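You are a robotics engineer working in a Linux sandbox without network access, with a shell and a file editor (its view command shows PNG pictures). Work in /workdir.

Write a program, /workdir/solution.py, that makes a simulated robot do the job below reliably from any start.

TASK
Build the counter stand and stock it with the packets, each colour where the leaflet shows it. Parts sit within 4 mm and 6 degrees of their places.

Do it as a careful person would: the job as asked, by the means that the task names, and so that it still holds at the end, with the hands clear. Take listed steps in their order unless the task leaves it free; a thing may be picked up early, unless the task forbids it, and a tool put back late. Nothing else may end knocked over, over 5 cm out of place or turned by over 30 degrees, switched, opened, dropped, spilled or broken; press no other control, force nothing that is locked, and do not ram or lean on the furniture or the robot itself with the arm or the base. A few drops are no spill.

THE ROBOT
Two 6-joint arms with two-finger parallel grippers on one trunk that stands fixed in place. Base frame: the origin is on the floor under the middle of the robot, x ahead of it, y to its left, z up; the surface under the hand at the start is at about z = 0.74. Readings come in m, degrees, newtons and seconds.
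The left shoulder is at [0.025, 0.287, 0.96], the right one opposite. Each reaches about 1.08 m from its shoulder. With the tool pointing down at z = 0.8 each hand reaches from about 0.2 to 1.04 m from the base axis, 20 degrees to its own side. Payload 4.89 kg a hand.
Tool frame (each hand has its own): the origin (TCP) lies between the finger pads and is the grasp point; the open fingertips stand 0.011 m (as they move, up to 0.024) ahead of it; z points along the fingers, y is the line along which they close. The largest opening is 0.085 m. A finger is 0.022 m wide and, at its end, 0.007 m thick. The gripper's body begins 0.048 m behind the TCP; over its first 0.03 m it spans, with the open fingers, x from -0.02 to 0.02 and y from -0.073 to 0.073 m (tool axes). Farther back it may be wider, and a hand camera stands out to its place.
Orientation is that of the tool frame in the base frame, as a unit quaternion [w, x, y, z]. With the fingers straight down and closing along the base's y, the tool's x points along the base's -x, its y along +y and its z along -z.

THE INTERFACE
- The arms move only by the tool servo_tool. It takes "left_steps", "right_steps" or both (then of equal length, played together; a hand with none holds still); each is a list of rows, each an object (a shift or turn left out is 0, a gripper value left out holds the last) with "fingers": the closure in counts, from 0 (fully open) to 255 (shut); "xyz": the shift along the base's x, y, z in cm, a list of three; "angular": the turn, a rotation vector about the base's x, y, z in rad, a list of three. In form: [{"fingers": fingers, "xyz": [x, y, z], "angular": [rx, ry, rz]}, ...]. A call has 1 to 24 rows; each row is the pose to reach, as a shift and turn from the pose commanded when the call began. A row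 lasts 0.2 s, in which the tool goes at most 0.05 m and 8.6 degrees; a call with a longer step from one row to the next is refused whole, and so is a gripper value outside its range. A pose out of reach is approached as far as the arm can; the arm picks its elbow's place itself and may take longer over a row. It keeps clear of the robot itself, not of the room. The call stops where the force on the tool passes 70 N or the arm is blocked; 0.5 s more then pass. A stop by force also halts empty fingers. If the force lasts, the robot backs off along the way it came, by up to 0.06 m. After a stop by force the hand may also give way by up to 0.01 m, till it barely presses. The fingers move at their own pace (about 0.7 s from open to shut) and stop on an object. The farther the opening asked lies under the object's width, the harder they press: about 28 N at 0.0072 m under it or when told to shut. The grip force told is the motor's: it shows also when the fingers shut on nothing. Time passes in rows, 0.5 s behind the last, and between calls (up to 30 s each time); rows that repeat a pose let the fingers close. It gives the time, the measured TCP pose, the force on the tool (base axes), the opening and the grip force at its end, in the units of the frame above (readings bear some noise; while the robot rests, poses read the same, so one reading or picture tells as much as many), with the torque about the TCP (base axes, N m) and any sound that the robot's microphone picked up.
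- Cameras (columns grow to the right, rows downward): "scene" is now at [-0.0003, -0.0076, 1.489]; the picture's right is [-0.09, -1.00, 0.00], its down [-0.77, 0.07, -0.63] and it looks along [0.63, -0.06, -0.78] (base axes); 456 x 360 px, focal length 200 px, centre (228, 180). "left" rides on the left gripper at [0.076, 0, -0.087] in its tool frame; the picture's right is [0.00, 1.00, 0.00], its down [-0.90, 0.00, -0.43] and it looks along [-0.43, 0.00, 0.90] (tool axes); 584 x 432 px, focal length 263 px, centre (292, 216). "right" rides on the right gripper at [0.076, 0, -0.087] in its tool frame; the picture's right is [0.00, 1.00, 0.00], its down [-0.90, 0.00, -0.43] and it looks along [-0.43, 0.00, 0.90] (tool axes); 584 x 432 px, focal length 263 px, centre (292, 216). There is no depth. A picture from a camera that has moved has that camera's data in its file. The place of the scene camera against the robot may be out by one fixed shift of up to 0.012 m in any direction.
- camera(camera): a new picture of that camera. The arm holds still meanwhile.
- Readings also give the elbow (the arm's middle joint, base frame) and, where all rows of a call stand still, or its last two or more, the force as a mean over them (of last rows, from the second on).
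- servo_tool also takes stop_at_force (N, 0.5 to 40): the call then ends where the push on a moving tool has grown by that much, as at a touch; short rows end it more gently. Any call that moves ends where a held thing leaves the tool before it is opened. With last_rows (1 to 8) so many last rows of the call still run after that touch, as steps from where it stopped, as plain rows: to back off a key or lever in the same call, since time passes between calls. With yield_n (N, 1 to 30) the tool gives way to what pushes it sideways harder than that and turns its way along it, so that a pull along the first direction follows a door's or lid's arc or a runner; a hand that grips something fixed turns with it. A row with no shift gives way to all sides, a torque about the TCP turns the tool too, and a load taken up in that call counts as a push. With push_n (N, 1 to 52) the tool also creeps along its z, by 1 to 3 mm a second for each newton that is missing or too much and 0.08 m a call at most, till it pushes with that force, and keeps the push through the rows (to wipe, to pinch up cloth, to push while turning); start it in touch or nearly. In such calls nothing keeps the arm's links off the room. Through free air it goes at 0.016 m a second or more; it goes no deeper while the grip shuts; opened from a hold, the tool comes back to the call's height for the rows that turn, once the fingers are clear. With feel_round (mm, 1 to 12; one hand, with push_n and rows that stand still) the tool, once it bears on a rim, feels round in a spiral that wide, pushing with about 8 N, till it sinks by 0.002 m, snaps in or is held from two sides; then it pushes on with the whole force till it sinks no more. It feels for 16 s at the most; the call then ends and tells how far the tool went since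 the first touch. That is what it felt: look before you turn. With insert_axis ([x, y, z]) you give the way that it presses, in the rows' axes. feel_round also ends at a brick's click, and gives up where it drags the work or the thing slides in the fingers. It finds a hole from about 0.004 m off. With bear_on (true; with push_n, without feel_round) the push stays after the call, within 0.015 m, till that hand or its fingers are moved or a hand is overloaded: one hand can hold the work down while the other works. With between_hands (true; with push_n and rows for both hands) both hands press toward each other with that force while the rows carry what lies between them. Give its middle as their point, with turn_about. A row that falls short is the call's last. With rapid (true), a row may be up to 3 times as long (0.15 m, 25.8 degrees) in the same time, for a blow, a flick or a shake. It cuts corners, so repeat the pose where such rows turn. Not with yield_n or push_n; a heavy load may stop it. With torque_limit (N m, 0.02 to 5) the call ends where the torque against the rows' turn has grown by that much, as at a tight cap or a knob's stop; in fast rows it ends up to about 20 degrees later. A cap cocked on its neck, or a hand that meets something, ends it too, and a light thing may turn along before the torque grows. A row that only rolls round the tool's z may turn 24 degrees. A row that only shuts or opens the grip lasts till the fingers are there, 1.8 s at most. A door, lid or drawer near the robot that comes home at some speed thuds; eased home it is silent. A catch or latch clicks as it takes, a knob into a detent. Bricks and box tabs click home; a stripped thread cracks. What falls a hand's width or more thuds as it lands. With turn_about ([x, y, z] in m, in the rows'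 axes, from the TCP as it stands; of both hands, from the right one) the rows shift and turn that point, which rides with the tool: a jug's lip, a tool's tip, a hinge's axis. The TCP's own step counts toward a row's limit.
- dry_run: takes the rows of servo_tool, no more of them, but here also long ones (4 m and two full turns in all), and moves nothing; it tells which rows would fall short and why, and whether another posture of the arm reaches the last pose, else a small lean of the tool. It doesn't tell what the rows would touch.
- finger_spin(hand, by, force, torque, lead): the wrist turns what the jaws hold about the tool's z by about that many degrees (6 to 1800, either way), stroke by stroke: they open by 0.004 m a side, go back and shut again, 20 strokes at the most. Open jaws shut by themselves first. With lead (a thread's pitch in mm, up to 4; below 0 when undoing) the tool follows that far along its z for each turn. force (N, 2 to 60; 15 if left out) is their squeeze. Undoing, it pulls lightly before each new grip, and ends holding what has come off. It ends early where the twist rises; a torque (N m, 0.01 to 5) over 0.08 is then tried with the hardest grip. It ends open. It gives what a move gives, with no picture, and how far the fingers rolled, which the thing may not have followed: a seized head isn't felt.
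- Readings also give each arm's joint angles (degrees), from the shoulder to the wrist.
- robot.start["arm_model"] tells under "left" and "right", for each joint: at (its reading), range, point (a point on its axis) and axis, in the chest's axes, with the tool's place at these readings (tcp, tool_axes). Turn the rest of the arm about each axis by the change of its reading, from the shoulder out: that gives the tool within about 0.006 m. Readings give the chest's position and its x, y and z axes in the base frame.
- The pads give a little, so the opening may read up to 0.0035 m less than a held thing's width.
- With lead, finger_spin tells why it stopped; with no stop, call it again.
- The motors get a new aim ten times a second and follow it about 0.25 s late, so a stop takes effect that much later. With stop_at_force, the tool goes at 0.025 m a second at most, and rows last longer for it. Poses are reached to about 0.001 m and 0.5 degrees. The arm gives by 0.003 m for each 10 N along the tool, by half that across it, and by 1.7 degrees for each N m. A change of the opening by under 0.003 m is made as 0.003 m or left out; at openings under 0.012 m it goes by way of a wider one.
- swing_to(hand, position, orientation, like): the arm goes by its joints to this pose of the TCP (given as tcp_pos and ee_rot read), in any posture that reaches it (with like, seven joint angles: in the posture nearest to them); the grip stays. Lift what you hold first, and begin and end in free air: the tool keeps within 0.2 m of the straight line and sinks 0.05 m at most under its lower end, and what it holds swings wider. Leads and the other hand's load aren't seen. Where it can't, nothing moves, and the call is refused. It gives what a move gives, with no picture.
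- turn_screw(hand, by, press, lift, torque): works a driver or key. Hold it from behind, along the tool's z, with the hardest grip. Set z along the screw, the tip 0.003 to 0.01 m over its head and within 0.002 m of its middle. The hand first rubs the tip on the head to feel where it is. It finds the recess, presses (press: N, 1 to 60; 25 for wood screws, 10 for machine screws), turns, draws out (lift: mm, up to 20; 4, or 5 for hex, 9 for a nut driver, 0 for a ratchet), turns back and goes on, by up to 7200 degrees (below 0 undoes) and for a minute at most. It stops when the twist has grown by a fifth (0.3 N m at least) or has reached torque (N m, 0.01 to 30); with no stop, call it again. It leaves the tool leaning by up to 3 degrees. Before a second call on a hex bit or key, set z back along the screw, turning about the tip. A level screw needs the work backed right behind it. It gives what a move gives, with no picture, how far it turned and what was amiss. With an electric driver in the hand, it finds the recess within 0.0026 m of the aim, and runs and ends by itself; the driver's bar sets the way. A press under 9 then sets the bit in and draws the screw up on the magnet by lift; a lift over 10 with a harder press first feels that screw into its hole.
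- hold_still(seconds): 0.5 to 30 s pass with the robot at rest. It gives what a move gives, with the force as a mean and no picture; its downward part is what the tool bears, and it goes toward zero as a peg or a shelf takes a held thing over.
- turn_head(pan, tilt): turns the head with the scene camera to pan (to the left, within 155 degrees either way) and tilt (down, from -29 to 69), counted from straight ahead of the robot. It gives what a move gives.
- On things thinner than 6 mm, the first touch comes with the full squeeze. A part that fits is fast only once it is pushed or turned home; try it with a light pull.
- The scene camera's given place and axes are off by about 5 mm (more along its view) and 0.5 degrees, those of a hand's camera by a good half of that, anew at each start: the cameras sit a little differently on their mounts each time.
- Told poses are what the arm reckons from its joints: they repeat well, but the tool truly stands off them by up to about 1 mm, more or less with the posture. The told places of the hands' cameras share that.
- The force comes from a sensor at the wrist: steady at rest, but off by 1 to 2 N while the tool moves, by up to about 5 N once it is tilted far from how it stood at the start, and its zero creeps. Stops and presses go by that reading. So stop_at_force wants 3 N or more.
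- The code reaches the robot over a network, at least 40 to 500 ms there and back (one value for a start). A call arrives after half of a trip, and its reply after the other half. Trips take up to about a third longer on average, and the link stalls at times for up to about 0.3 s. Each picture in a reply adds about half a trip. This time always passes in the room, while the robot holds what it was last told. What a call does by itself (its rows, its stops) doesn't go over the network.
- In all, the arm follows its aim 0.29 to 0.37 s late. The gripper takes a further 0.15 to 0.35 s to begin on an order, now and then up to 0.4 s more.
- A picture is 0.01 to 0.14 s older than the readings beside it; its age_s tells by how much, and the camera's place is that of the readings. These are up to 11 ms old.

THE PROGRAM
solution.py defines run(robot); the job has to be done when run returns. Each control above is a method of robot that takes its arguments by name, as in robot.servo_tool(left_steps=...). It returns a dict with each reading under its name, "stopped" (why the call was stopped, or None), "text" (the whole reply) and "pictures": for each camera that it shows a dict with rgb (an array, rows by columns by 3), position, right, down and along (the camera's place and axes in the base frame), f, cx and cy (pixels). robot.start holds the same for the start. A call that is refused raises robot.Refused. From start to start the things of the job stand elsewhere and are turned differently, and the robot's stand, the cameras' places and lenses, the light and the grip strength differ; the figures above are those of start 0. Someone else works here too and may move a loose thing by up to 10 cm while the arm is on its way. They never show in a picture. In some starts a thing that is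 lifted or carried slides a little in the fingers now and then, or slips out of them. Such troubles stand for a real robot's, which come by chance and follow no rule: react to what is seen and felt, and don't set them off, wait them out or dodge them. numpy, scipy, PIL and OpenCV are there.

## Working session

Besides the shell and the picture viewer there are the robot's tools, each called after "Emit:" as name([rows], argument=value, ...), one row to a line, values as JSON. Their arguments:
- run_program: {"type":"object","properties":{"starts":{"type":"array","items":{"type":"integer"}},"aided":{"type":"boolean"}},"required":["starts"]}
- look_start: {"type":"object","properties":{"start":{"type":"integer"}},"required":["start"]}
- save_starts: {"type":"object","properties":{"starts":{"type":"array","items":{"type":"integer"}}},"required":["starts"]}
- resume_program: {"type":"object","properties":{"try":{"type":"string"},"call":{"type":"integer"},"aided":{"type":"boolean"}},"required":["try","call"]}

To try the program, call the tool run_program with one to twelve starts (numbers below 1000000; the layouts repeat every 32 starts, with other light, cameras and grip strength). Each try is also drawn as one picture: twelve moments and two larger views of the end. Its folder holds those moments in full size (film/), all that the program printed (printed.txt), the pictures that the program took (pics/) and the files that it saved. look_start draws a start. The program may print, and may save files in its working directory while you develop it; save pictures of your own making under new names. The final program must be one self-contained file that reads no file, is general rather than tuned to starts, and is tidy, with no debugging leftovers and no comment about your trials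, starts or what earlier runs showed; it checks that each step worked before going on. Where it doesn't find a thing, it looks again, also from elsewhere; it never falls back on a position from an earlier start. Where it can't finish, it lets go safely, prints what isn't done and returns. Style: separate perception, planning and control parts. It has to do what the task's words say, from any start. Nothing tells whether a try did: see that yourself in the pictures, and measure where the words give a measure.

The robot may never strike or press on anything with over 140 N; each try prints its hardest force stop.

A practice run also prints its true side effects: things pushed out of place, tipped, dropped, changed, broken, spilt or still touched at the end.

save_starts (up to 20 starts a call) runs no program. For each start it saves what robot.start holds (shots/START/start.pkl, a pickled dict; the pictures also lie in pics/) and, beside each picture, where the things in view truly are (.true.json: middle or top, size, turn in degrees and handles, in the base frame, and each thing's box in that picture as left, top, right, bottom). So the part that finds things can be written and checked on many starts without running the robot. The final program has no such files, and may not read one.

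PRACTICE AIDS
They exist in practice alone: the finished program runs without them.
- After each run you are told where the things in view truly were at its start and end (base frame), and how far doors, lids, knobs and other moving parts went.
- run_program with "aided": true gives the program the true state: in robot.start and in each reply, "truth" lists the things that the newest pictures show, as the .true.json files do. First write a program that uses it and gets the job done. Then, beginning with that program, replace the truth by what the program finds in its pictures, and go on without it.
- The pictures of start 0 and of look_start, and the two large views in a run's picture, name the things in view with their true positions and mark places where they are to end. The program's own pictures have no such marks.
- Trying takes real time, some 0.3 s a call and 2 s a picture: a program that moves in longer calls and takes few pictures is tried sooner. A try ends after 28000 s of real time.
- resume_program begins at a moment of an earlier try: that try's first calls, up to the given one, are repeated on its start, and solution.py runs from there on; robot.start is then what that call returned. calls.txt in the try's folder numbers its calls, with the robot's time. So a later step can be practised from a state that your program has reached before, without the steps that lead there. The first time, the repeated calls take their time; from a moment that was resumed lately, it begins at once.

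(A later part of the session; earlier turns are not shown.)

```bash
cd /workdir; wc -l solution.py dev/p*.py; cat dev/mk.sh; tail -60 runs/037_start459/log.txt | cut -c1-220
```

```text
  2609 solution.py
    93 dev/p1_geometry.py
   282 dev/p2_shapes.py
   372 dev/p3_fit.py
   220 dev/p4_find.py
   124 dev/p4_packets.py
    81 dev/p5_kin.py
   251 dev/p6_plan.py
   108 dev/p7_hand.py
   212 dev/p8_crew.py
   203 dev/p9_a_survey.py
   549 dev/p9_b_handle.py
  5104 total
#!/bin/bash
# mk.sh [experiment]: builds solution.py, with the hooks and an experiment if given
cd /workdir/dev
if [ -n "$1" ]; then cat p[0-9]_*.py dbg.py "$@" > ../solution.py; else cat p[0-9]_*.py > ../solution.py; fi
python3 -c "import ast;ast.parse(open('/workdir/solution.py').read())"
 826.5 #400   !! take Setback('no clear way for the left hand')
 826.5 #400   !! fetch Setback('no clear way for the left hand')
 826.5 #400   !! fill Setback('no clear way for the left hand')
 826.5 #400 PRINT header: no clear way for the left hand
 826.5 #400 RECOVER
 826.5 #400 PARK right
 827.7 #401   R 2 f None  (439.9 -519.8 1040.2 yaw 0.1 lean 0.2) d [-0.1  0.2  0.2] F [-0.3 -0.1 -0.1] w 85.3 g 0.1
 827.7 #401 WITHDRAW left
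 827.7 #401 FILL header
 827.7 #401 GRIP_SERVES header
 827.7 #401 FETCH header
 827.7 #401 EXAMINE header
 831.2 #402   R 12 f 0  (353.7 -162.3 1001.0 yaw -45.0 lean 21.0) d [ 0.29  0.31 -0.35] F [0.5 0.2 0.4] w 85.3 g 0.0
 831.2 #403    view 138 right
 833.5 #404   R 6 f 0  (379.0 -147.9 1001.5 yaw -74.9 lean 20.9) d [-0.32 -0.25  0.15] F [0.2 0.2 1.1] w 85.3 g 0.0
 833.5 #405    view 139 right
 836.5 #406   R 9 f 0  (428.6 -237.6 1004.8 yaw -45.1 lean 17.1) d [ 0.63 -0.42 -0.05] F [ 0.   0.  -0.4] w 85.3 g 0.1
 836.5 #407    view 140 right
 836.5 #407    wide [138, 139, 140] 0.0s header  (393.8 -203.2 849.7 yaw 135.6 lean 90.0) by [ 0.21  0.31  0.11  0.04  0.06 -0.11] seen 313 m 0.99
 836.5 #407    fit [138, 139, 140] 0.0s
 836.5 #407        header  (351.9 -246.3 849.6 yaw 135.7 lean 90.0) by [-0.13 -0.14 -0.14 -0.07 -0.09  0.12] seen 314 m 1.00
 836.5 #407    fit [138, 139, 140] 0.0s
 836.5 #407        header  (393.8 -203.1 850.0 yaw 135.7 lean 90.0) by [ 0.02  0.02 -0.04  0.03 -0.02 -0.02] seen 313 m 0.99
 836.5 #407 TAKE 
 836.5 #407 PARK right
 839.9 #408   R 9 f None  (440.3 -520.3 1040.0 yaw -0.1 lean 0.3) d [ 0.3 -0.3  0. ] F [0.  0.2 0. ] w 85.3 g 0.1
 839.9 #408 PARK left
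 841.1 #409   L 2 f None  (440.2 559.8 1040.1 yaw -0.1 lean 0.2) d [ 0.2 -0.2  0.1] F [ 0.5  0.2 -0.1] w 85.3 g 0.0
 841.1 #409   !! take Setback('no clear way for the left hand')
 841.1 #409   !! fetch Setback('no clear way for the left hand')
 841.1 #409   !! fill Setback('no clear way for the left hand')
 841.1 #409 PRINT header: no clear way for the left hand
 841.1 #409 RECOVER
 841.1 #409 PARK right
 842.4 #410   R 2 f None  (440.3 -520.2 1040.0 yaw -0.2 lean 0.3) d [ 0.3 -0.2  0. ] F [-0.2 -0.1  0.1] w 85.3 g 0.1
 842.4 #410 WITHDRAW left
 842.4 #410 REVIEW
 842.4 #410 CHECK_STAND
 842.4 #410 PARK right
 843.6 #411   R 2 f None  (440.3 -520.3 1040.0 yaw -0.2 lean 0.4) d [ 0.3 -0.3  0. ] F [-0.3  0.2  0.5] w 85.3 g 0.0
 848.8 #412   L 22 f 0  (591.1 -141.7 981.7 yaw -44.9 lean 28.0) d [-0.32  0.26 -0.3 ] F [ 0.6 -0.7 -0.1] w 85.3 g 0.0
 848.8 #413    view 141 left
 851.8 #414   L 9 f 0  (625.3 -214.5 1007.3 yaw -0.2 lean 8.1) d [-0.56  1.07  0.03] F [ 0.7  0.1 -0.4] w 85.3 g 0.1
 851.8 #415    view 142 left
 851.8 #415 PARK left
 855.4 #416   L 12 f None  (528.1 193.1 1023.7 yaw -0.1 lean 4.1) d [ 0.2   0.12 -0.81] F [ 0.5 -0.5 -0.4] w 85.3 g 0.0
 858.7 #417   L 12 f None  (440.2 559.6 1040.0 yaw 0.2 lean 0.1) d [ 0.2 -0.4  0. ] F [ 0.7 -0.3  0.3] w 85.3 g 0.0
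 861.5 #418   R 10 f 0  (590.6 -288.7 981.9 yaw 45.0 lean 28.0) d [-0.82  0.49 -0.1 ] F [-0.5 -0.5 -0.6] w 85.3 g 0.0
 861.5 #419    view 143 right
 864.7 #420   R 10 f 0  (660.3 -215.0 1011.1 yaw 0.1 lean 1.9) d [-0.32  0.57  0.02] F [-0.8 -0.4  0.1] w 85.3 g 0.1
 864.7 #421    view 144 right
 864.7 #421    fit [141, 142, 143, 144] 0.5s
 864.7 #421        base  (655.0 -215.7 740.5 yaw -0.0 lean 0.0) by [-0.02 -0.09 -0.02 -0.01  0.02 -0.01] seen 1705 m 0.90
 864.7 #421        post  (120.1 84.4 12.4 yaw -0.0 lean 0.1) by [ 0.07 -0.09 -0.82 -0.05 -0.02  0.  ] seen 199 m 0.91
 864.7 #421    STAND right side 312/0.91 [0.2, -0.0, 0.5, -0.6, -0.2, 0.0]; left side 305/0.88 [0.3, 0.0, 0.4, -0.1, -0.4, -0.1]; lower shelf 2271/0.93 [0.4, 0.1, 0.5, 0.0, -0.2, -0.0]; upper shelf 2311/0.86 [-0.0, 0.6, 
 864.7 #421 PARK left
 866.7 #422   L 2 f None  (440.2 559.6 1039.9 yaw 0.2 lean 0.2) d [ 0.2 -0.4 -0.1] F [ 0.2 -0.2  0.1] w 85.3 g 0.1
 866.7 #422 PARK right
 870.0 #423   R 12 f None  (440.3 -519.9 1040.0 yaw 0.3 lean 0.1) d [0.3 0.1 0. ] F [-0.3  0.  -0.2] w 85.3 g 0.0
 870.0 #423 PRINT Not done: header, packets
```

```bash
cd /workdir; cat dev/p9_b_handle.py
```

```text
# =====================================================================================
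# The job, second part: building the stand.
# =====================================================================================

TRIES_IN_A_ROW, MOST_TRIES = 3, 9
TWO_HANDED = sigmas(1.2, 1.2, 1.2, 0.2, 0.2, 0.2)
FEELING = sorted((0.9 * MM * np.array(spot) for spot in product(range(-2, 3), repeat=2) if np.hypot(*spot) < 2.5),
                 key=np.linalg.norm)


def broad_side(skin):
    """The heading, within a half turn, of a look at the broad side of these points."""
    x, y = np.linalg.svd(skin[:, :2] - skin[:, :2].mean(0), full_matrices=False)[2][1]
    return wrap(np.degrees(np.arctan2(y, x)), 180)


class Builder:
    """Takes a part, lines it up by sight, seats it and checks it; after a setback it tries again."""

    margins = (0.002, 0.0)

    def __init__(self, crew, survey):
        self.crew, self.scene, self.survey = crew, crew.scene, survey
        self.places, self.tries, self.failed, self.dragged = (), Counter(), [], []
        self.hand, self.body, self.move = crew.hands[0], None, None
        self.origin = self.grip = self.bound_for = self.seat = None

    @property
    def vacant(self):
        return [place for place in self.places if place not in self.scene.mounted]

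    def work_through(self, places):
        """Fills the places and ends with empty hands; tells whether all of them are filled."""
        self.places = places
        while self.vacant and self.tries[place := self.next_place()] < MOST_TRIES:
            try:
                self.fill(place)
            except Setback as setback:
                print(f"{place.name}: {setback}")
                self.tries[place] += 1
                self.recover(start_over=self.tries[place] % TRIES_IN_A_ROW == 0)
        self.unload()
        return not self.vacant

    def next_place(self):
        return self.vacant[0]

    def fill(self, place):
        if self.scene.base.lost:
            self.locate(self.scene.base)
        if not self.grip_serves(place):
            self.unload()
            self.clear_away(place)
            self.fetch(place)
        if self.hand.load is not None:
            self.line_up(lambda: self.scene.base.pose @ self.scene.target(place, self.seat), place.depth)
            self.set_in(self.scene.base.pose @ self.scene.target(place, self.seat), place.depth)
            self.leave(place)

    def recover(self, start_over):
        """Gets the hands clear. After a fall, or to start over, it also sees how the stand has fared."""
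        if self.move is not None and not self.move.body.lost:
            self.failed.append(self.move)
        try:
            self.crew.park(self.crew.other(self.hand))
            self.crew.withdraw(self.hand)
            fallen = self.body in self.scene.loose and self.body.lost
            if start_over:
                self.unload()
            if fallen:
                self.survey.seek(self.body)
            if fallen or start_over:
                self.review()
        except Setback as setback:
            print(f"While recovering: {setback}")

    def review(self):
        """Checks the stand, and counts what has left its place as loose again."""
        self.survey.check_stand()
        for place in list(self.scene.mounted)[::-1]:
            if self.scene.astray(place):
                body = self.scene.unmount(place)
                body.lost = body.matched < 0.6

    # Choosing and planning -------------------------------------------------------------

    def grip_serves(self, place):
        """Whether the hand holds a thing for the place in a grip that suits one of its seats; chooses that seat."""
        if self.hand.load is None or self.bound_for is not place:
            return False
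        seats = sorted(self.seats(place), key=lambda seat: gap(seat, self.seat)[1])
        self.seat = next((seat for seat in seats if self.can_set(self.scene.base.pose @ seat)), None)
        return self.seat is not None

    def in_the_way(self, body, place):
        """Whether the part lies on the stand, or might lie anywhere."""
        return body.lost or self.scene.on_stand(body)

    def clear_away(self, place):
        """Takes what has fallen in the way, and belongs elsewhere, off the stand."""
        for body in list(self.scene.loose):
            home = next((other for other in self.vacant if other.shape is body.shape), None)
            for _ in range(3):
                if home is not None and body.shape is not place.shape and self.in_the_way(body, place):
                    self.locate(body)
                    if self.adopt(body) or not self.in_the_way(body, place):
                        break
                    self.relay(body, home)

    def fetch(self, place):
        """Takes a loose thing in a grip that can bring it to the place, unless another place comes first after all."""
        self.move, body = None, self.choose(place)
        for _ in range(5):
            self.locate(body)
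            if self.adopt(body) or place is not self.next_place():
                return
            with suppress(Misjudged):
                if move := self.plan(body, place):
                    self.take(move)
                    self.bound_for, self.seat = place, inverse(self.scene.base.pose) @ move.seat
                    return
                self.relay(body, place)
        raise Setback(f"no grip brings the {body.shape.name} to its place")

    def choose(self, place):
        """A thing that is in the way, or that has been in hand, or else one that can go straight to the place."""
        bodies = [body for body in self.scene.loose if body.shape is place.shape]
        known = [body for body in bodies if not body.lost]
        first = [body for body in bodies if self.in_the_way(body, place)]
        first += [body for body in known if body is self.body and self.tries[place] < TRIES_IN_A_ROW]
        known.sort(key=lambda body: sum(move.body is body for move in self.failed))
        return next(chain(first, (body for body in known if self.plan(body, place) is not None), known, bodies))

    def locate(self, body):
        """Measures how the body lies, and looks for it if it isn't there. A post may have rolled under a shelf."""
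        while (body.lost or not self.survey.examine(body)) and not self.survey.seek(body):
            if body.shape is not POST or not self.uncover():
                raise Setback(f"the {body.shape.name} was not found")

    def uncover(self):
        """Takes the top shelf off again, if there is an empty one; tells whether there was."""
        shelves = [place for place in SHELVES if place in self.scene.mounted]
        if not shelves or any(place.shape in PACKETS for place in self.scene.mounted):
            return False
        self.relay(self.scene.unmount(shelves[-1]), shelves[-1])
        return True

    def adopt(self, body):
        """Counts the body as mounted if it sits in a vacant place; tells whether it does."""
        pose = inverse(self.scene.base.pose) @ body.pose
        for place in self.vacant:
            if place.shape is body.shape and place.holds(pose):
                self.scene.mount(place, body, pose)
                return True
        return False

    def seats(self, place):
        return place.seats()

    def ways(self, body, grasps, seats):
        arms, space = [hand.arm for hand in self.crew.hands], Space(self.scene.bodies(body) + self.scene.cloths)
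        for margin in self.margins:
            yield from moves(arms, body, grasps, seats, space, margin, self.failed)

    def plan(self, body, place):
        seats = [self.scene.base.pose @ seat for seat in self.seats(place)]
        return next(self.ways(body, GRASPS[body.shape], seats), None)

    def stopover(self, body, grasps, seats, leads_on):
        """A move to one of these poses; if there is one, to a pose of the body for which leads_on() holds."""
        start, tried = body.pose, {}
        for move in list(islice(self.ways(body, grasps, seats), 3000)):
            if id(move.seat) not in tried:
                tried[id(move.seat)], body.pose = move, move.seat
                onward = leads_on()
                body.pose = start
                if onward:
                    return move
        return next(iter(tried.values()), None)

    def relay(self, body, place):
        """Sets the body down on free table top or, if the fingers can't get round it, draws it along.

        Failing both, it uncovers the body, or at last lets the fingers come down on a cloth.
        """
        rests = self.scene.resting_places(body)
        if move := self.stopover(body, GRASPS[body.shape], rests, lambda: self.plan(body, place)):
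            self.take(move)
            self.set_down(move.seat)
        elif move := self.stopover(body, touches(body), self.slides(body, place),
                                   lambda: any(self.ways(body, GRASPS[body.shape], rests))):
            self.drag(move)
        elif not (self.scene.on_stand(body) and self.uncover()):
            if not self.scene.cloths:
                raise Setback(f"the fingers can't get at the {body.shape.name}")
            self.scene.cloths = []
        self.move, self.failed = None, []

    def slides(self, body, place):
        stands = body.shape in HOLDERS and lean_of(body.pose) < 10
        spaces = [Space(bodies) for bodies in (self.scene.bodies(body), self.scene.cloths) if bodies]
        return [] if stands else slides(body, spaces, self.dragged)

    # Taking things ---------------------------------------------------------------------

    @staticmethod
    def lose(body):
        body.lost = True
        raise Setback(f"the {body.shape.name} is not where it was")

    def approach(self, move):
        """Brings the fingers over the body; tells the tool's pose at it, and how far above that the tool is."""
        body, grasp = move.body, move.grasp
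        self.move, self.body, self.hand, self.bound_for = move, body, self.crew.hand_of(move.arm), None
        rise = headroom(apply(body.pose, body.shape.skin), body.pose @ grasp.tool, grasp.opening)
        self.crew.travel(self.hand, backed_off(body.pose @ grasp.tool, rise), grasp.opening)
        self.confirm(body, self.crew.look(self.hand))
        tool = body.pose @ grasp.tool
        if gap(tool, self.hand.aim)[1] > 8:
            self.crew.travel(self.hand, backed_off(tool, rise))
        self.hand.go(backed_off(tool, rise))
        return tool, rise

    def confirm(self, body, view):
        """Makes sure, from right above it, that the body is still there."""
        fit({body: play_at_rest(body)}, [view], self.scene.bodies())
        if body.seen > 20 and body.matched < 0.35:
            self.lose(body)

    def take(self, move):
        tool, rise = self.approach(move)
        hand, body, grasp = self.hand, move.body, move.grasp
        if hand.feel_down(tool, [*np.linspace(rise, 0, int(rise / 0.005) + 2)[1:], 0], 5, way_out(tool)):
            if hand.pose[2, 3] - tool[2, 3] > 0.002:
                hand.go(backed_off(tool, rise), pace=0.012)
                raise Setback(f"the fingers met something at the {body.shape.name}")
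            hand.go(backed_off(hand.pose, tip_of(grasp.width) - tip_of(grasp.opening) + 0.0005))
        try:
            least_width = self.squeeze(body, grasp)
        except Setback:
            hand.set_opening(grasp.opening)
            hand.go(backed_off(tool, rise), pace=0.012)
            raise
        self.origin = body.pose
        hand.take_up(body, least_width)
        self.grip = body.pose
        hand.go(moved(hand.aim, z=0.04), pace=0.012)

    def squeeze(self, body, grasp):
        """Closes the fingers on the body; tells the least opening that they can have with it between them."""
        return self.close_on(body, 0, grasp.width - 0.003, grasp.width + 0.004)

    def close_on(self, body, opening, least_width, most_width):
        self.hand.set_opening(opening)
        if not least_width < self.hand.opening < most_width:
            raise Setback(f"the fingers missed the {body.shape.name}")
        return least_width

    def drag(self, move):
        tool, rise = self.approach(move)
        way = (move.seat - move.body.pose)[:3, 3]
        self.dragged.append((move.body.centre, way))
        if self.draw(tool, way, rise):
            move.body.pose = move.seat

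    def draw(self, tool, way, rise):
        """Draws what lies under the shut fingertips along, pressing lightly; tells whether they met anything."""
        hand = self.hand
        hand.go(moved(tool, z=0.004), pace=0.008)
        touched = hand.feel_down(tool, np.r_[np.arange(3.5, -3, -0.5), np.arange(-3, -12, -0.8)] * MM, 3)
        if touched:
            pace = max(0.0012, np.linalg.norm(way) / 14)
            hand.play([hand.aim] * 4 + hand.way([moved(hand.aim, *way)] * 2, pace), push_n=4)
        with suppress(OutOfReach):
            hand.go(moved(hand.aim, z=rise), pace=0.012)
        return touched

    # Placing things --------------------------------------------------------------------

    def tool_for(self, pose):
        """The tool's pose when what it holds has this pose."""
        return pose @ inverse(self.hand.load.pose)

    def can_set(self, pose):
        """Whether the hand, as it now grips, has the reach and the room to set what it holds in this pose."""
        hand, tool = self.hand, self.tool_for(pose)
        space = Space(self.scene.bodies(hand.load), self.crew.tools)
        reached = hand.arm.reaches([tool, moved(tool, z=0.04)], 0.003)
        return reached and space.clearance(hand.arm.spheres(tool, hand.opening)) > -0.005

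    def goal_for(self, pose):
        if not self.can_set(pose):
            raise Setback(f"the {self.hand.load.shape.name} has slid too far in the fingers")
        return self.tool_for(pose)

    def halting_height(self, goal, hover):
        """How far over the goal the held part would still be clear if it had slid in the fingers on its way."""
        hand, space = self.hand, Space(self.scene.bodies(self.hand.load), self.crew.tools)
        skin = apply(goal @ hand.load.pose, hand.load.shape.skin)
        heights = [z for z in np.arange(hover, 0.13, 0.01) if hand.arm.reaches(moved(goal, z=z), 0.008)] or [hover]
        return next((z for z in heights if space.room_for(skin + z * UP) > 0.04), heights[-1])

    def line_up(self, target, depth):
        """Brings the held thing right over the pose that target() tells, with the other hand watching."""
        hand, other, base = self.hand, self.crew.other(self.hand), self.scene.base
        body, hover = hand.load, depth + 0.009
        body.pose = self.grip
        self.measure([hand])
        self.crew.withdraw(hand)
        goal = self.goal_for(target())
        height = self.halting_height(goal, hover)
        self.crew.travel(hand, moved(goal, z=max(height, hover + 0.011)))
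        hand.go(moved(goal, z=height), pace=0.01)
        watching = self.crew.face(other, *self.watch(apply(moved(target(), z=hover), body.shape.skin)),
                                  coming=[goal, moved(goal, z=0.09)])
        for _ in range(6):
            self.measure([hand, other] if watching else [hand])
            if base.seen > 200 and base.matched < 0.4:
                self.lose(base)
            goal = self.goal_for(target())
            distance, angle = gap(hand.pose @ body.pose, moved(goal, z=hover) @ body.pose)
            hand.go(*(moved(goal, z=z) for z in sorted({height, hover}, reverse=True)), pace=0.008)
            height = hover
            if distance < 0.002 and angle < 1:
                return

    def watch(self, skin):
        """What the other hand is to see, and from where: facing the held part's broad side."""
        closing = np.degrees(np.arctan2(self.hand.pose[1, 1], self.hand.pose[0, 1]))
        heading = closing if self.hand.load.shape is POST else broad_side(skin)
        return skin[skin[:, 2] <= np.median(skin[:, 2])][::3], 0.27, heading, 55, 180

    def measure(self, hands):
        """Fits the held thing, and the stand, to what these hands see. The pads keep it to their plane."""
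        body, planned, views = self.hand.load, self.move.grasp.tool, [self.crew.look(hand) for hand in hands]
        body.pose = twist(untwist(body.pose @ planned) * (1, 0, 1, 0, 1, 0)) @ inverse(planned)
        options = dict(reaches=(9, 7, 5, 3, 2, 2), sway=TWO_HANDED, anchor=views[0])
        fit_widely(body, play_in_grip(body), views, self.scene.bodies(), **options)
        fit({body: play_in_grip(body)} | self.scene.stand(), views, self.scene.bodies(), **options)
        if len(views) > 1 and body.matched > 0.75:
            self.grip = body.pose

    def lower(self, pose, depth):
        """Lowers the held thing toward this pose, feeling about for the way in if it lands on a rim."""
        hand, goal = self.hand, self.tool_for(pose)
        for dx, dy in FEELING:
            spot = moved(goal, dx, dy)
            if dx or dy:
                hand.play([moved(hand.aim, z=0.003), moved(spot, z=hand.aim[2, 3] - goal[2, 3] + 0.003)])
            heights = [*np.arange(hand.aim[2, 3] - goal[2, 3], depth + 0.003, -0.0025),
                       *(depth + np.arange(2, -4, -1) * MM), *np.arange(depth - 0.005, -0.003, -0.002)]
            hand.feel_down(spot, heights, 4)
            if hand.pose[2, 3] - goal[2, 3] < depth - 0.003:
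                return spot
        raise Setback("it missed its seat")

    def set_in(self, pose, depth):
        """Lowers the part into its seat and presses it home."""
        hand, goal = self.hand, self.lower(pose, depth)
        hand.feel_down(goal, np.arange(hand.pose[2, 3] - goal[2, 3], -0.01, -0.0015), 18)
        if hand.pose[2, 3] - goal[2, 3] > depth / 2:
            raise Setback("it did not go home")
        hand.play([hand.pose] * 2)

    def let_go(self):
        """Opens the fingers and lifts them clear."""
        hand, body, opening = self.hand, self.hand.give_up(), self.move.grasp.opening
        rise = headroom(apply(body.pose, body.shape.skin), hand.aim, opening)
        hand.set_opening(opening)
        hand.go(backed_off(hand.aim, rise), pace=0.02)

    def leave(self, place):
        """Lets go, and makes sure that the thing sits in its place."""
        body, pose = self.hand.load, self.scene.target(place, self.seat)
        self.let_go()
        self.scene.mount(place, body, moved(pose, z=place.pose[2, 3] - pose[2, 3]))
        views = [self.crew.look(hand) for hand in (self.hand, self.crew.other(self.hand))]
        fit(self.scene.stand() | {body: play_in_seat(body)}, views, self.scene.bodies(),
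            sway=TWO_HANDED, anchor=views[0])
        if not self.scene.sits(place):
            self.survey.check_stand()
        if not self.scene.sits(place):
            self.scene.unmount(place).lost = body.matched < 0.6
            raise Setback("it does not sit right")

    def set_down(self, rest):
        """Lays the held thing down in this pose."""
        body = self.hand.load
        self.line_up(lambda: rest, 0.022)
        self.lower(rest, 0.008)
        self.let_go()
        body.pose = rest

    def unload(self):
        """Lays what the hand holds back where it came from, or else lowers it as it is onto free table top."""
        hand, body = self.hand, self.hand.load
        if body is not None:
            with suppress(Setback):
                self.set_down(self.origin)
        if hand.load is not None:
            with suppress(Setback):
                self.crew.withdraw(hand)
                for tool, spot in product((hand.aim, DOWN), self.scene.free_spots(body)):
                    middle = apply(tool @ body.pose, body.shape.middle)
                    if self.crew.try_travel(hand, moved(tool, *np.r_[spot, TABLE + 0.13] - middle)):
                        break
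                hand.feel_down(hand.aim, -np.arange(0.003, 0.4, 0.003), 4)
            if hand.load is not None:
                self.let_go()
            body.lost = True


# =====================================================================================
# The job, third part: stocking the stand.
# =====================================================================================

class Stocker(Builder):
    """Takes a packet lightly by two edges of its film, and lets it into its pocket from the walls' height."""

    margins = (0.0015,)

    def __init__(self, crew, survey):
        super().__init__(crew, survey)
        self.misjudged = Counter()

    def next_place(self):
        """Puts a pocket that gives trouble off until the others are filled."""
        return min(self.vacant, key=lambda place: self.tries[place] // TRIES_IN_A_ROW)

    def in_the_way(self, body, place):
        """Whether the packet lies over the pocket."""
        return not body.lost and np.abs(self.way_home(body, place)).max() < 0.04

    def way_home(self, body, place):
        return (self.scene.base.pose @ place.pose - body.lying)[:3, 3]

    def seats(self, place):
        return [moved(seat, z=place.depth - 0.001) for seat in place.seats()]

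    def slides(self, body, place):
        """A packet that hangs on the wall of its pocket is drawn into it."""
        if self.in_the_way(body, place):
            return [moved(body.pose, *self.way_home(body, place)[:2])]
        return super().slides(body, place)

    def confirm(self, body, view):
        start = body.pose
        fit({body: sigmas(3, 3, 0.1)}, [view])
        if body.seen > 20 and body.matched < 0.4 or gap(start, body.pose)[0] > 0.007:
            self.lose(body)
        body.pose = body.pose @ turn("z", film_yaw(body, self.survey.close_ups + [view]))

    def squeeze(self, body, grasp):
        """The film is 2 mm longer one way than the other, which the opening tells and the pictures don't."""
        least_width = self.close_on(body, 0.052, 0.054, 0.063)
        if (self.hand.opening > 0.059) != (grasp.width > 0.059) and self.misjudged[body] < 2:
            self.misjudged[body] += 1
            body.pose = body.pose @ turn("z", 90)
            raise Misjudged(f"the {body.shape.name} lies crosswise")
        return least_width

    def tool_for(self, pose):
        """Allows for a slide across the fingers only: their tips have to stay above the pocket's walls."""
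        held = inverse(self.move.grasp.tool)
        slide = (inverse(held) @ self.hand.load.pose)[:3, 3] * (1, 1, 0)
        return pose @ inverse(held @ shift(*slide))

    def halting_height(self, goal, hover):
        return hover

    def line_up(self, target, depth):
        super().line_up(target, 0.01)

    def watch(self, skin):
        return skin[::8], 0.3, 55 * self.hand.side, 45, 360

    def set_in(self, pose, depth):
        hand, goal = self.hand, self.tool_for(pose)
        hand.feel_down(goal, [*np.arange(hand.pose[2, 3] - goal[2, 3], 0, -0.0025)[1:], 0, 0], 3.5)
        if hand.pose[2, 3] - goal[2, 3] > 0.005:
            raise Setback("it met something above its pocket")

    def let_go(self):
        """Eases the fingers apart by degrees, so that the packet drops straight."""
        for slack in (-0.002, 0.0015):
            self.hand.set_opening(self.move.grasp.width + slack)
        super().let_go()

    def off_middle(self, tolerance):
        """The pockets whose packets lie farther than that from their middles."""
        return [place for place in self.places if place in self.scene.mounted
                and np.linalg.norm(self.way_home(self.scene.mounted[place], place)[:2]) > tolerance]

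    def even_out(self):
        """Checks the stand, and draws the packets that have dropped off their pockets' middles to those."""
        self.review()
        for tolerance in (0.002, 0.0025, 0.003):
            places = self.off_middle(tolerance)
            for place in places:
                try:
                    self.centre(place)
                except Setback as setback:
                    print(f"{place.name}: {setback}")
                    self.recover(start_over=False)
            if places:
                self.review()

    def centre(self, place):
        body = self.scene.mounted[place]
        way = self.way_home(body, place) * (1, 1, 0)
        options = islice(self.ways(body, touches(body), [moved(body.lying, *way)]), 12)
        move = min(options, key=lambda move: move.arm is not self.hand.arm, default=None)
        if move is None:
            raise Setback("the fingertips can't get at it")
        self.hand, tool = self.crew.hand_of(move.arm), body.lying @ move.grasp.tool
        self.crew.travel(self.hand, moved(tool, z=0.025), 0)
        if self.draw(tool, way, 0.025):
            body.pose = inverse(self.scene.base.pose) @ move.seat


# =====================================================================================
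# The job as a whole.
# =====================================================================================

def run(robot):
    scene = Scene()
    crew = Crew(robot, scene)
    survey = Survey(crew)
    builder, stocker = Builder(crew, survey), Stocker(crew, survey)
    stock = None
    try:
        survey.carry_out()
        for _ in range(3):
            if not builder.work_through(ASSEMBLY):
                break
            stock = stock or survey.read_leaflet()
            stocker.work_through(stock)
            stocker.even_out()
            if len(scene.mounted) == len(ASSEMBLY) + len(stock):
                break
        for hand in crew.hands:
            crew.park(hand)
    except Setback as setback:
        print(f"Stopped: {setback}.")
    undone = [place.name for place in (*ASSEMBLY, *(stock or ())) if place not in scene.mounted]
    undone += [f"centring the {place.name}" for place in stocker.off_middle(0.004)] if stock else ["packets"]
    print("Not done: " + ", ".join(undone) if undone else "The stand is built and stocked.")
```

```bash
cd /workdir; cat dev/p8_crew.py dev/p6_plan.py
```

```text
# =====================================================================================
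# Control, second part: both hands among the things on the table.
# =====================================================================================

OPEN = 0.085


class Scene:
    """What is known of the things on the table."""

    def __init__(self):
        self.corner = self.base = self.leaflet = self.packet_tray = None
        self.fixtures, self.cloths, self.loose, self.mounted = [], [], [], {}

    @property
    def area(self):
        return np.array([self.corner + 0.03, self.corner + TABLE_SIZE - 0.03])

    @property
    def holders(self):
        return [body for body in self.fixtures if body.shape in HOLDERS.values()]

    def things(self, *but):
        return [body for body in (self.base, *self.mounted.values(), *self.loose)
                if body is not None and not body.lost and body not in but]

    def bodies(self, *but):
        return self.things(*but) + [body for body in self.fixtures if body not in but]

    def stand(self):
        """The base and what is mounted on it, with how far each may be from where it was last seen."""
        play = {SIDE: sigmas(0.3, 0.3, 0.2, 0.7, 0.1, 0.2), SHELF: sigmas(0.4, 0.4, 0.3, 0.1, 0.2, 0.2),
                POST: sigmas(0.3, 0.3, 0.3, 0.7, 0.7), HEADER: sigmas(1, 1, 0.3, 0.1, 0.7, 0.4)}
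        return {self.base: sigmas(2, 2, 1, 0.15, 0.15, 0.5)} | {
            body: play.get(body.shape, sigmas(0.5, 0.5, 0.5)) for body in self.mounted.values()}

    def mount(self, place, body, pose):
        self.loose.remove(body)
        self.mounted[place], body.parent, body.pose = body, self.base, pose

    def unmount(self, place):
        body = self.mounted.pop(place)
        body.free()
        self.loose.append(body)
        return body

    def target(self, place, seat):
        """Where on the base the part is to sit, given how the parts that carry it truly stand."""
        if not place.supports:
            return seat
        pins = [np.array([place.pose[0, 3], support.pose[1, 3], place.pose[2, 3] + place.depth])
                for support in place.supports]
        poses = [self.mounted[support].pose for support in place.supports]
        right, left = (apply(pose @ inverse(support.seat_like(pose)), pin)
                       for support, pose, pin in zip(place.supports, poses, pins))
        offset = (right + left - sum(pins)) / 2
        return moved(seat, *offset[:2]) @ turn("z", np.degrees(np.arctan2(right[0] - left[0], left[1] - right[1])))

    def sits(self, place):
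        """Whether the last fit showed the thing in its place."""
        body = self.mounted[place]
        return place.holds(body.pose) and body.matched > 0.5

    def astray(self, place):
        """Whether the last fit showed that the thing is no longer in its place."""
        body = self.mounted[place]
        if any(place in other.supports for other in self.mounted):
            return False
        return body.seen > 60 and (body.matched < 0.25 or body.matched > 0.6 and not place.holds(body.pose))

    def on_stand(self, body):
        """Whether a loose body lies over the base."""
        skin = apply(inverse(self.base.pose) @ body.pose, body.shape.skin)
        return (np.abs(skin[:, :2]) < BASE.bounds[1, :2]).all(1).mean() > 0.2

    def settle(self, body):
        """Sets a body that lies about level on the table or in a tray exactly so; lifts any other clear of things."""
        up, middle, skin = body.pose[2, :3], body.shape.middle, body.shape.skin
        level = body.pose @ shift(*middle) @ twist(np.r_[0, 0, 0, np.cross(np.round(up), up)]) @ shift(*-middle)
        in_tray = any((np.abs(apply(inverse(tray.pose), body.centre)) < tray.shape.bounds[1])[:2].all()
                      for tray in self.fixtures if tray.shape in (PARTS_TRAY, PACKET_TRAY))
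        rise = (TRAY_FLOOR if in_tray else TABLE) - apply(level, skin)[:, 2].min()
        if np.abs(up).max() > np.cos(np.radians(3)) and abs(rise) < 0.004:
            body.pose = moved(level, z=rise)
        else:
            space, poses = Space(self.bodies(body, self.leaflet)), [moved(body.pose, z=z * MM) for z in range(10)]
            body.pose = next((pose for pose in poses if space.room_for(apply(pose, skin)) > -MM / 2), body.pose)

    def obstacles(self, body):
        """What stands on the table besides the body."""
        return Space([other for other in self.bodies(body) if other.shape is not ROOM], {})

    def free_spots(self, body):
        """Three spots of table top for the body: the roomiest, and with room enough the nearest to the base's front."""
        others, front = self.obstacles(body), apply(self.base.pose, (-0.25, 0, 0))[:2]
        radius = np.linalg.norm(body.shape.bounds[1] - body.shape.middle) + 0.03

        def drawback(spot):
            room = min(others.room_for([[*spot, TABLE + 0.005]]), spot[0] - self.corner[0])
            return 10 * max(radius - room, 0) + np.linalg.norm(spot - front)

        taken = []
        for spot in sorted(lattice(self.corner + (0.1, 0.25), self.corner + TABLE_SIZE - 0.2, 0.02), key=drawback):
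            if len(taken) < 3 and all(np.linalg.norm(spot - other) > 0.15 for other in taken):
                taken.append(spot)
        return taken

    def resting_places(self, body):
        """Poses in which the body could rest on free table top."""
        others = self.obstacles(body)
        poses = [upright(*spot, TABLE, yaw) @ rest
                 for spot, rest, yaw in product(self.free_spots(body), RESTS[body.shape], range(0, 360, 45))]
        return [pose for pose in poses if others.room_for(apply(pose, body.shape.skin)) > 0.02]


class Crew:
    """Moves the hands without touching anything, and looks with them."""

    def __init__(self, robot, scene):
        self.robot, self.scene = robot, scene
        readings = dict(robot.start)
        self.hands = [Hand(robot, name, readings) for name in ("left", "right")]

    def other(self, hand):
        return self.hands[hand is self.hands[0]]

    def hand_of(self, arm):
        return next(hand for hand in self.hands if hand.arm is arm)

    def nearest(self, point):
        """The empty hand whose shoulder is nearest to the point."""
        return min((hand for hand in self.hands if hand.load is None),
                   key=lambda hand: np.linalg.norm(hand.arm.shoulder - point))

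    @property
    def tools(self):
        return {hand.name: hand.pose for hand in self.hands}

    def space(self, hand, coming=()):
        """What the hand has to keep clear of: things, and the other arm as it is and in its coming poses."""
        other = self.other(hand)
        arm = [other.arm.spheres(pose, other.opening) for pose in (other.pose, *coming)]
        return Space(self.scene.bodies(hand.load), self.tools, arm)

    def try_travel(self, hand, goal, opening=None):
        """Brings the hand to the goal, with this opening if one is given; tells whether it could."""
        mover, space = Mover(hand.arm, hand.opening if opening is None else opening, hand.load), self.space(hand)
        route = space.clearance(mover.spheres(goal)) > 0.002 and mover.route(space, hand.aim, goal)
        if not route:
            return False
        try:
            hand.go(*route, fingers=None if opening is None else counts_for(opening))
        except OutOfReach:
            return False
        return True

    def travel(self, hand, goal, opening=None):
        """Brings the hand to the goal, sending the other one aside if it is in the way."""
        if self.try_travel(hand, goal, opening):
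            return
        self.park(self.other(hand))
        if not self.try_travel(hand, goal, opening):
            self.park(hand)
            if not self.try_travel(hand, goal, opening):
                raise Setback(f"no clear way for the {hand.name} hand")

    def park(self, hand):
        """Takes the hand out to its own side; with a load, no farther than the table goes."""
        right, left = self.scene.corner[1] + np.array([0.24, TABLE_SIZE[1] - 0.2])
        y = max(-0.52, right) if hand.side < 0 else 0.56 if hand.load is None else left
        for x, z in ((0.44, 1.04), (0.5, 1.1)):
            if self.try_travel(hand, shift(x, y, z) @ DOWN):
                return

    def withdraw(self, hand):
        """Lifts the hand until it and its load are clear of things."""
        mover, space = Mover(hand.arm, hand.opening, hand.load), Space(self.scene.bodies(hand.load), self.tools)
        tools = [moved(hand.aim, z=z) for z in np.arange(0, 0.13, 0.01)]
        tools = tools[:1] + [tool for tool in tools[1:] if hand.arm.reaches(tool, 0.004)]
        goal = next((tool for tool in tools if space.clearance(mover.spheres(tool)) > 0.006), tools[-1])
        if goal is not tools[0]:
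            hand.go(goal, pace=0.012)

    def look(self, hand):
        other = self.other(hand)
        picture = self.robot.camera(camera=hand.name)["pictures"][hand.name]
        return View(hand.camera, picture, self.tools, hand.opening, other.arm.spheres(other.pose, other.opening))

    def face(self, hand, points, distance, heading, slant, period=360, coming=(), earlier=()):
        """Brings the empty hand's camera to see the points about as wished, and not as the earlier views did.

        Tells whether it could.
        """
        def new(tool):
            rays = unit(np.array([(tool @ MOUNT)[:3, 3], *(view.pose[:3, 3] for view in earlier)]) - points.mean(0))
            return (rays[1:] @ rays[0] < np.cos(np.radians(18))).all()

        options = viewpoints(Mover(hand.arm, OPEN), self.space(hand, coming), points, distance, heading, slant, period)
        return any(self.try_travel(hand, tool, OPEN) for tool in islice(filter(new, options), 5))

    def inspect(self, points, distance, wishes, hand=None):
        """Pictures of the points, one for each wished heading and slant, with the other hand aside."""
        hand, views = hand or self.nearest(points.mean(0)), []
        other = self.other(hand)
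        if np.linalg.norm((other.pose[:3, 3] - points.mean(0))[:2]) < distance + 0.2:
            self.park(other)
        for heading, slant in wishes:
            if self.face(hand, points, distance, heading, slant, earlier=views):
                views.append(self.look(hand))
        return views


# =====================================================================================
# Planning, second part: free space, routes, viewpoints and grips.
# =====================================================================================

class Space:
    """Boxes and spheres to keep clear of."""

    def __init__(self, bodies, tools=None, spheres=()):
        self.bodies, self.tools = list(bodies), tools
        self.spheres = np.reshape(spheres, (-1, 4))
        frames = [inverse(body.pose_with(tools) @ shift(*corners.mean(0)))
                  for body in bodies for corners in body.shape.blocks]
        self.turns = np.array([frame[:3, :3] for frame in frames]).reshape(-1, 3).T
        self.shifts = np.array([frame[:3, 3] for frame in frames])
        self.halves = np.concatenate([np.diff(body.shape.blocks, axis=1)[:, 0] / 2 for body in bodies])

    def clearance(self, spheres):
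        """The least gap that the spheres leave; to the other arm, 15 mm of it don't count."""
        local = (spheres[:, :3] @ self.turns).reshape(len(spheres), -1, 3) + self.shifts
        beyond = np.abs(local) - self.halves
        distances = np.linalg.norm(np.maximum(beyond, 0), axis=2) + np.minimum(beyond.max(2), 0)
        between = cdist(spheres[:, :3], self.spheres[:, :3]) - self.spheres[:, 3] - 0.015
        return float((np.c_[distances, between] - spheres[:, 3:]).min())

    def room_for(self, points):
        return self.clearance(np.c_[points, np.zeros(len(points))])

    def in_sight(self, points, eye):
        """The share of the points that nothing hides from the eye."""
        rays = unit(eye - points)
        offsets = self.spheres[None, :, :3] - points[:, None, :]
        ahead = np.clip((offsets * rays[:, None, :]).sum(2), 0, np.linalg.norm(eye - points, axis=1)[:, None])
        behind_arm = np.linalg.norm(offsets - ahead[..., None] * rays[:, None, :], axis=2) < self.spheres[:, 3]
        return 1 - (behind_arm.any(1) | hidden(points, eye, self.bodies, self.tools)).mean()


@dataclass
class Mover:
    """An arm, with the opening of its gripper and the body that it holds."""
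    arm: Arm
    opening: float
    load: Body = None

    def spheres(self, tool):
        """The room that it takes up, with some more under the load, which may slide in the fingers."""
        spheres = self.arm.spheres(tool, self.opening)
        if self.load is None:
            return spheres
        skin = apply(tool @ self.load.pose, self.load.shape.skin)
        return np.concatenate([spheres, np.pad(np.r_[skin, skin - 0.015 * UP], ((0, 0), (0, 1)))])

    def passes(self, space, poses, margin):
        """Whether the straight ways between the poses are within reach and clear by the margin.

        Only right over their ends may they come as close to things as the ends do.
        """
        def shares(distance, angle):
            count = int(max(distance / 0.02, angle / 8)) + 1
            return np.arange(1, count + 1) / count

        def clear(tool):
            eased = [room + 0.3 * (np.linalg.norm((tool - end)[:2, 3]) + 0.002 * gap(tool, end)[1])
                     for end, room in ends]
            return space.clearance(self.spheres(tool)) > min(margin, *eased)

        ends = [(end, space.clearance(self.spheres(end)) - 0.002) for end in (poses[0], poses[-1])]
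        tools = [tool for start, end in zip(poses, poses[1:]) for tool in self.arm.line(start, end, shares)]
        return self.arm.reaches(tools, 0.006) and all(map(clear, tools[len(tools) // 2::3] + tools))

    def route(self, space, start, goal):
        """Poses that lead to the goal by the lowest clear way, or None."""
        def raised(tool, height, back):
            toward = unit((self.arm.shoulder - tool[:3, 3]) * [1, 1, 0])
            return moved(tool, *(back * toward + max(height - tool[2, 3], 0) * UP))

        heights = np.arange(min(start[2, 3], goal[2, 3]) + 0.025, 1.17, 0.025)
        options = sorted(product(heights, (0, 0.06, 0.14), (0, 0.06, 0.14)), key=sum)
        for margin in (0.035, 0.018, 0.006)[self.load is None:]:
            if self.passes(space, [start, goal], margin):
                return [goal]
            for height, first, second in options:
                poses = [start, raised(start, height, first), raised(goal, height, second), goal]
                if self.arm.reaches(poses[1:], 0.006) and self.passes(space, poses, margin):
                    return [pose for before, pose in zip(poses, poses[1:]) if max(gap(before, pose)) > 1e-4]
        return None


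def sighting(target, distance, heading, slant):
    """The tool pose whose camera sees the target, clear of the fingers, along a ray slanted off the vertical."""
    tool = turn("z", heading) @ turn("y", 17 - slant) @ DOWN
    ray = (turn("z", heading) @ turn("y", -slant))[:3, :3] @ -UP
    tool[:3, 3] = np.asarray(target) - distance * ray - tool[:3, :3] @ MOUNT[:3, 3]
    return tool


def viewpoints(mover, space, points, distance, heading, slant, period=360):
    """Clear tool poses from which the points are seen, those most like the wished one first."""
    target, options = points.mean(0), []
    for turned, slanted, scale in product(range(-165, 181, 15), (0, -10, 10, -20, 20, -30), (1, 1.25, 0.8)):
        cost = abs(wrap(turned - heading, period)) + 1.5 * abs(slanted) + 60 * abs(scale - 1) + 0.05 * abs(turned)
        options.append((cost, turned, slant + slanted, distance * scale))
    put_off = []
    for _, turned, slanted, away in sorted(options)[:260]:
        tool = sighting(target, away, turned, slanted)
        if slanted < 70 and mover.arm.reaches(tool) and space.clearance(mover.spheres(tool)) > 0.02:
            if space.in_sight(points, (tool @ MOUNT)[:3, 3]) > 0.7:
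                yield tool
            else:
                put_off.append(tool)
    yield from put_off


@dataclass(eq=False)
class Grasp:
    """The tool's pose in a thing's frame, the thing's width there and the opening to come and go with."""
    tool: np.ndarray
    width: float
    opening: float
    cost: float


def pinch(point, heading, tilt, width, opening, cost, beyond=19):
    """A grasp from above, tilted about the closing axis, with the fingertips so far beyond a point (mm)."""
    tool = shift(*np.array(point) * MM) @ turn("z", heading) @ turn("y", -tilt) @ DOWN
    tool = tool @ shift(z=beyond * MM - tip_of(width * MM))
    return Grasp(tool, width * MM, opening * MM, cost + abs(tilt) * (1.0 if tilt > 0 else 1.5))


def edge_pinch(point, lying, heading, tilt, width, opening, cost):
    """A grasp from above of a thing that lies turned so, with the fingertips' lowest corner at a point (mm)."""
    grasp = pinch((0, 0, 0), heading, tilt, width, opening, cost + 100, beyond=0)
    grasp.tool = shift(*np.array(point) * MM) @ lying.T @ grasp.tool @ shift(x=-0.011 * np.sign(tilt))
    return grasp


SLANTS = (0, 20, -20, -35, -45, -55)
GRASPS = {
    SIDE: [pinch((x, 0, z), heading, tilt, 6, 28, abs(x - 15) + 1.5 * (z - 62))
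           for x, z, heading, tilt in product((15, 30), (62, 68, 74), (0, 180), (0, 12, 24, 36, 45, -15, -30))]
    + [edge_pinch((x, -up * (3 - low), z), turn("x", 90 * up), heading + turned, tilt, width, opening, cost + 9 * low)
       for (x, z, turned, width, opening, cost), up, heading, tilt, low in product(
           ((39, 59, 90, 74, 85, 0), (39, 88, 90, 20, 40, 40), (-14, 23, 0, 46, 66, 0), (-63, 28.5, 0, 35, 55, 30),
            (63, 46, 0, 70, 85, 30)), (1, -1), (0, 180), SLANTS, (1.0, 2.2))],
    SHELF: [pinch((0, y, 21.5 + 0.15 * abs(tilt)), heading, tilt, 74, 85, abs(y))
            for y, heading, tilt in product((0, -25, 25), (90, -90), (0, 15, -15))]
    + [pinch((0, y, 26 + 0.18 * abs(tilt)), heading, tilt, 4, 26, 40)
       for y, heading, tilt in product((-35, 35), (0, 180), (0, 15, 25, -15))],
    POST: [pinch((0, 0, z), heading, tilt, 12, 32, z - 100)
           for z, heading, tilt in product((100, 110), range(0, 360, 30), (0, 15, 30, 42, 54))]
    + [edge_pinch((0, -4.5, z), turn("x", 90), heading, tilt, 12, opening, abs(z - 75) + 36 - opening)
       for z, heading, tilt, opening in product((10, 35, 60, 80, 100), (90, -90), SLANTS, (36, 22))],
    HEADER: [pinch((0, y, 43), heading, tilt, 14, 36, 0.7 * abs(y))
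             for y, heading, tilt in product((0, -30, 30, -55, 55), (90, -90), (0, 15, 30, 42, -15, -30, -42))]
    + [edge_pinch(((low - 7) * up, y, 30), turn("y", -90 * up), heading, tilt, 60, 60 + room,
                  abs(y) + 9 * (low - 1.5) + 4 * (20 - room))
       for y, up, heading, tilt, low, room in product(range(-96, 97, 24), (1, -1), (90, -90), SLANTS, (1.5, 6),
                                                      (20, 9))],
}
PACKET_GRASPS = [pinch(apply(turn("z", heading), (x, 0, z + 0.1 * abs(tilt))), heading, tilt, width, width + room,
                       2 * abs(x) + 30 * (width - 58) + 10 * (z - 3.5) + 4 * (12 - room), beyond=0)
                 for (heading, width), tilt, x, z, room in product(((0, 58), (180, 58), (90, 60), (-90, 60)),
                                                                   (0, 12, 25, -12), (0, 9, -9), (3.5, 5.5), (12, 6))]
GRASPS |= dict.fromkeys(PACKETS, PACKET_GRASPS)


def touches(body):
    """Grasps in which the shut fingertips only touch the top of the body."""
    pose = body.lying
    skin = apply(pose, body.shape.skin)
    near = np.linalg.norm((skin - body.centre)[:, :2], axis=1) < 0.016
    top = apply(inverse(pose), (*body.centre[:2], skin[near, 2].max()))
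    return [edge_pinch(top / MM, moved(pose, *-pose[:3, 3]), heading, tilt, 0, 0, 0)
            for heading, tilt in product(range(0, 360, 45), (0, 15, -15, 30))]


def slides(body, spaces, earlier):
    """Poses to which the body can be drawn along without running into anything in these spaces.

    The earlier ways, each a start and a step, are not taken again.
    """
    def clear(step):
        swept = np.concatenate([skin + step * k / 8 for k in range(1, 9)])
        return all(space.room_for(swept) > least for space, least in limits)

    def new(step):
        return not any(np.linalg.norm(body.centre - start) < 0.012 and unit(step) @ unit(way) > 0.85
                       for start, way in earlier)

    skin = apply(body.lying, body.shape.skin)
    skin = skin[skin[:, 2] > np.percentile(skin[:, 2], 25)]
    limits = [(space, min(space.room_for(skin), 0.002) - 0.001) for space in spaces]
    steps = [distance * turn("z", 22.5 * k)[:3, 0] for distance in (0.02, 0.04, 0.07) for k in range(16)]
    return [moved(body.lying, *step) for step in steps if new(step) and clear(step)]


@dataclass
class Move:
    """How one arm takes a body and in which of the offered poses it leaves it."""
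    arm: Arm
    body: Body
    grasp: Grasp
    seat: np.ndarray


def way_out(tools):
    """The shift by which open fingers rise by a unit along their pads."""
    closing = tools[..., :3, 1]
    return (UP - closing * closing[..., 2:]) / np.maximum(1 - closing[..., 2:] ** 2, 0.1)


def backed_off(tools, rise):
    result = np.array(tools)
    result[..., :3, 3] += rise * way_out(tools)
    return result


def headroom(skin, tool, opening):
    """How far the open fingers must rise to stand clear above these points."""
    spheres = gripper_spheres(opening)
    lowest = (apply(tool, spheres[:, :3])[:, 2] - spheres[:, 3]).min()
    return max(skin[:, 2].max() + 0.02 - lowest, 0.02)


def moves(arms, body, grasps, seats, space, margin, failed):
    """The ways of bringing the body to one of the seats that are within reach and clear by the margin, best first.

    The space holds everything but the body itself. Ways like those that have failed with it are put off.
    """
    poses = np.array([body.lying, *seats])
    tools = poses[:, None] @ np.array([grasp.tool for grasp in grasps]).reshape(-1, 4, 4)
    awkward = np.array([arm.strain(tools) + 0.2 * arm.strain(backed_off(tools, 0.06)) for arm in arms])
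    awkward[:, (tools[..., 2, 2] > -0.3) | (np.abs(tools[..., 2, 1]) > 0.7)] = np.inf
    turned = np.arccos(np.clip(((tools[:1] * tools[1:])[..., :3, :3].sum((2, 3)) - 1) / 2, -1, 1))
    costs = awkward[:, :1] + awkward[:, 1:] + 0.1 * np.degrees(turned) + [grasp.cost for grasp in grasps]
    for move in (move for move in failed if move.body is body):
        costs[arms.index(move.arm)] += [25 + 45 * (gap(move.grasp.tool, grasp.tool)[1] < 10) for grasp in grasps]

    @cache
    def room(a, p, g):
        arm, tool, grasp = arms[a], tools[p, g], grasps[g]
        rise = headroom(apply(poses[p], body.shape.skin), tool, grasp.opening)
        stages = [(0, grasp.width)] + [(share * rise, grasp.opening) for share in (0, 0.3, 0.6, 1)]
        if not arm.reaches(backed_off(tool, rise)):
            return -np.inf
        return min(space.clearance(arm.spheres(backed_off(tool, height), opening)) for height, opening in stages)

    for a, s, g in np.argwhere(np.isfinite(costs))[np.argsort(costs[np.isfinite(costs)], kind="stable")]:
        if room(a, 0, g) > margin and room(a, s + 1, g) > margin:
            yield Move(arms[a], body, grasps[g], seats[s])
```

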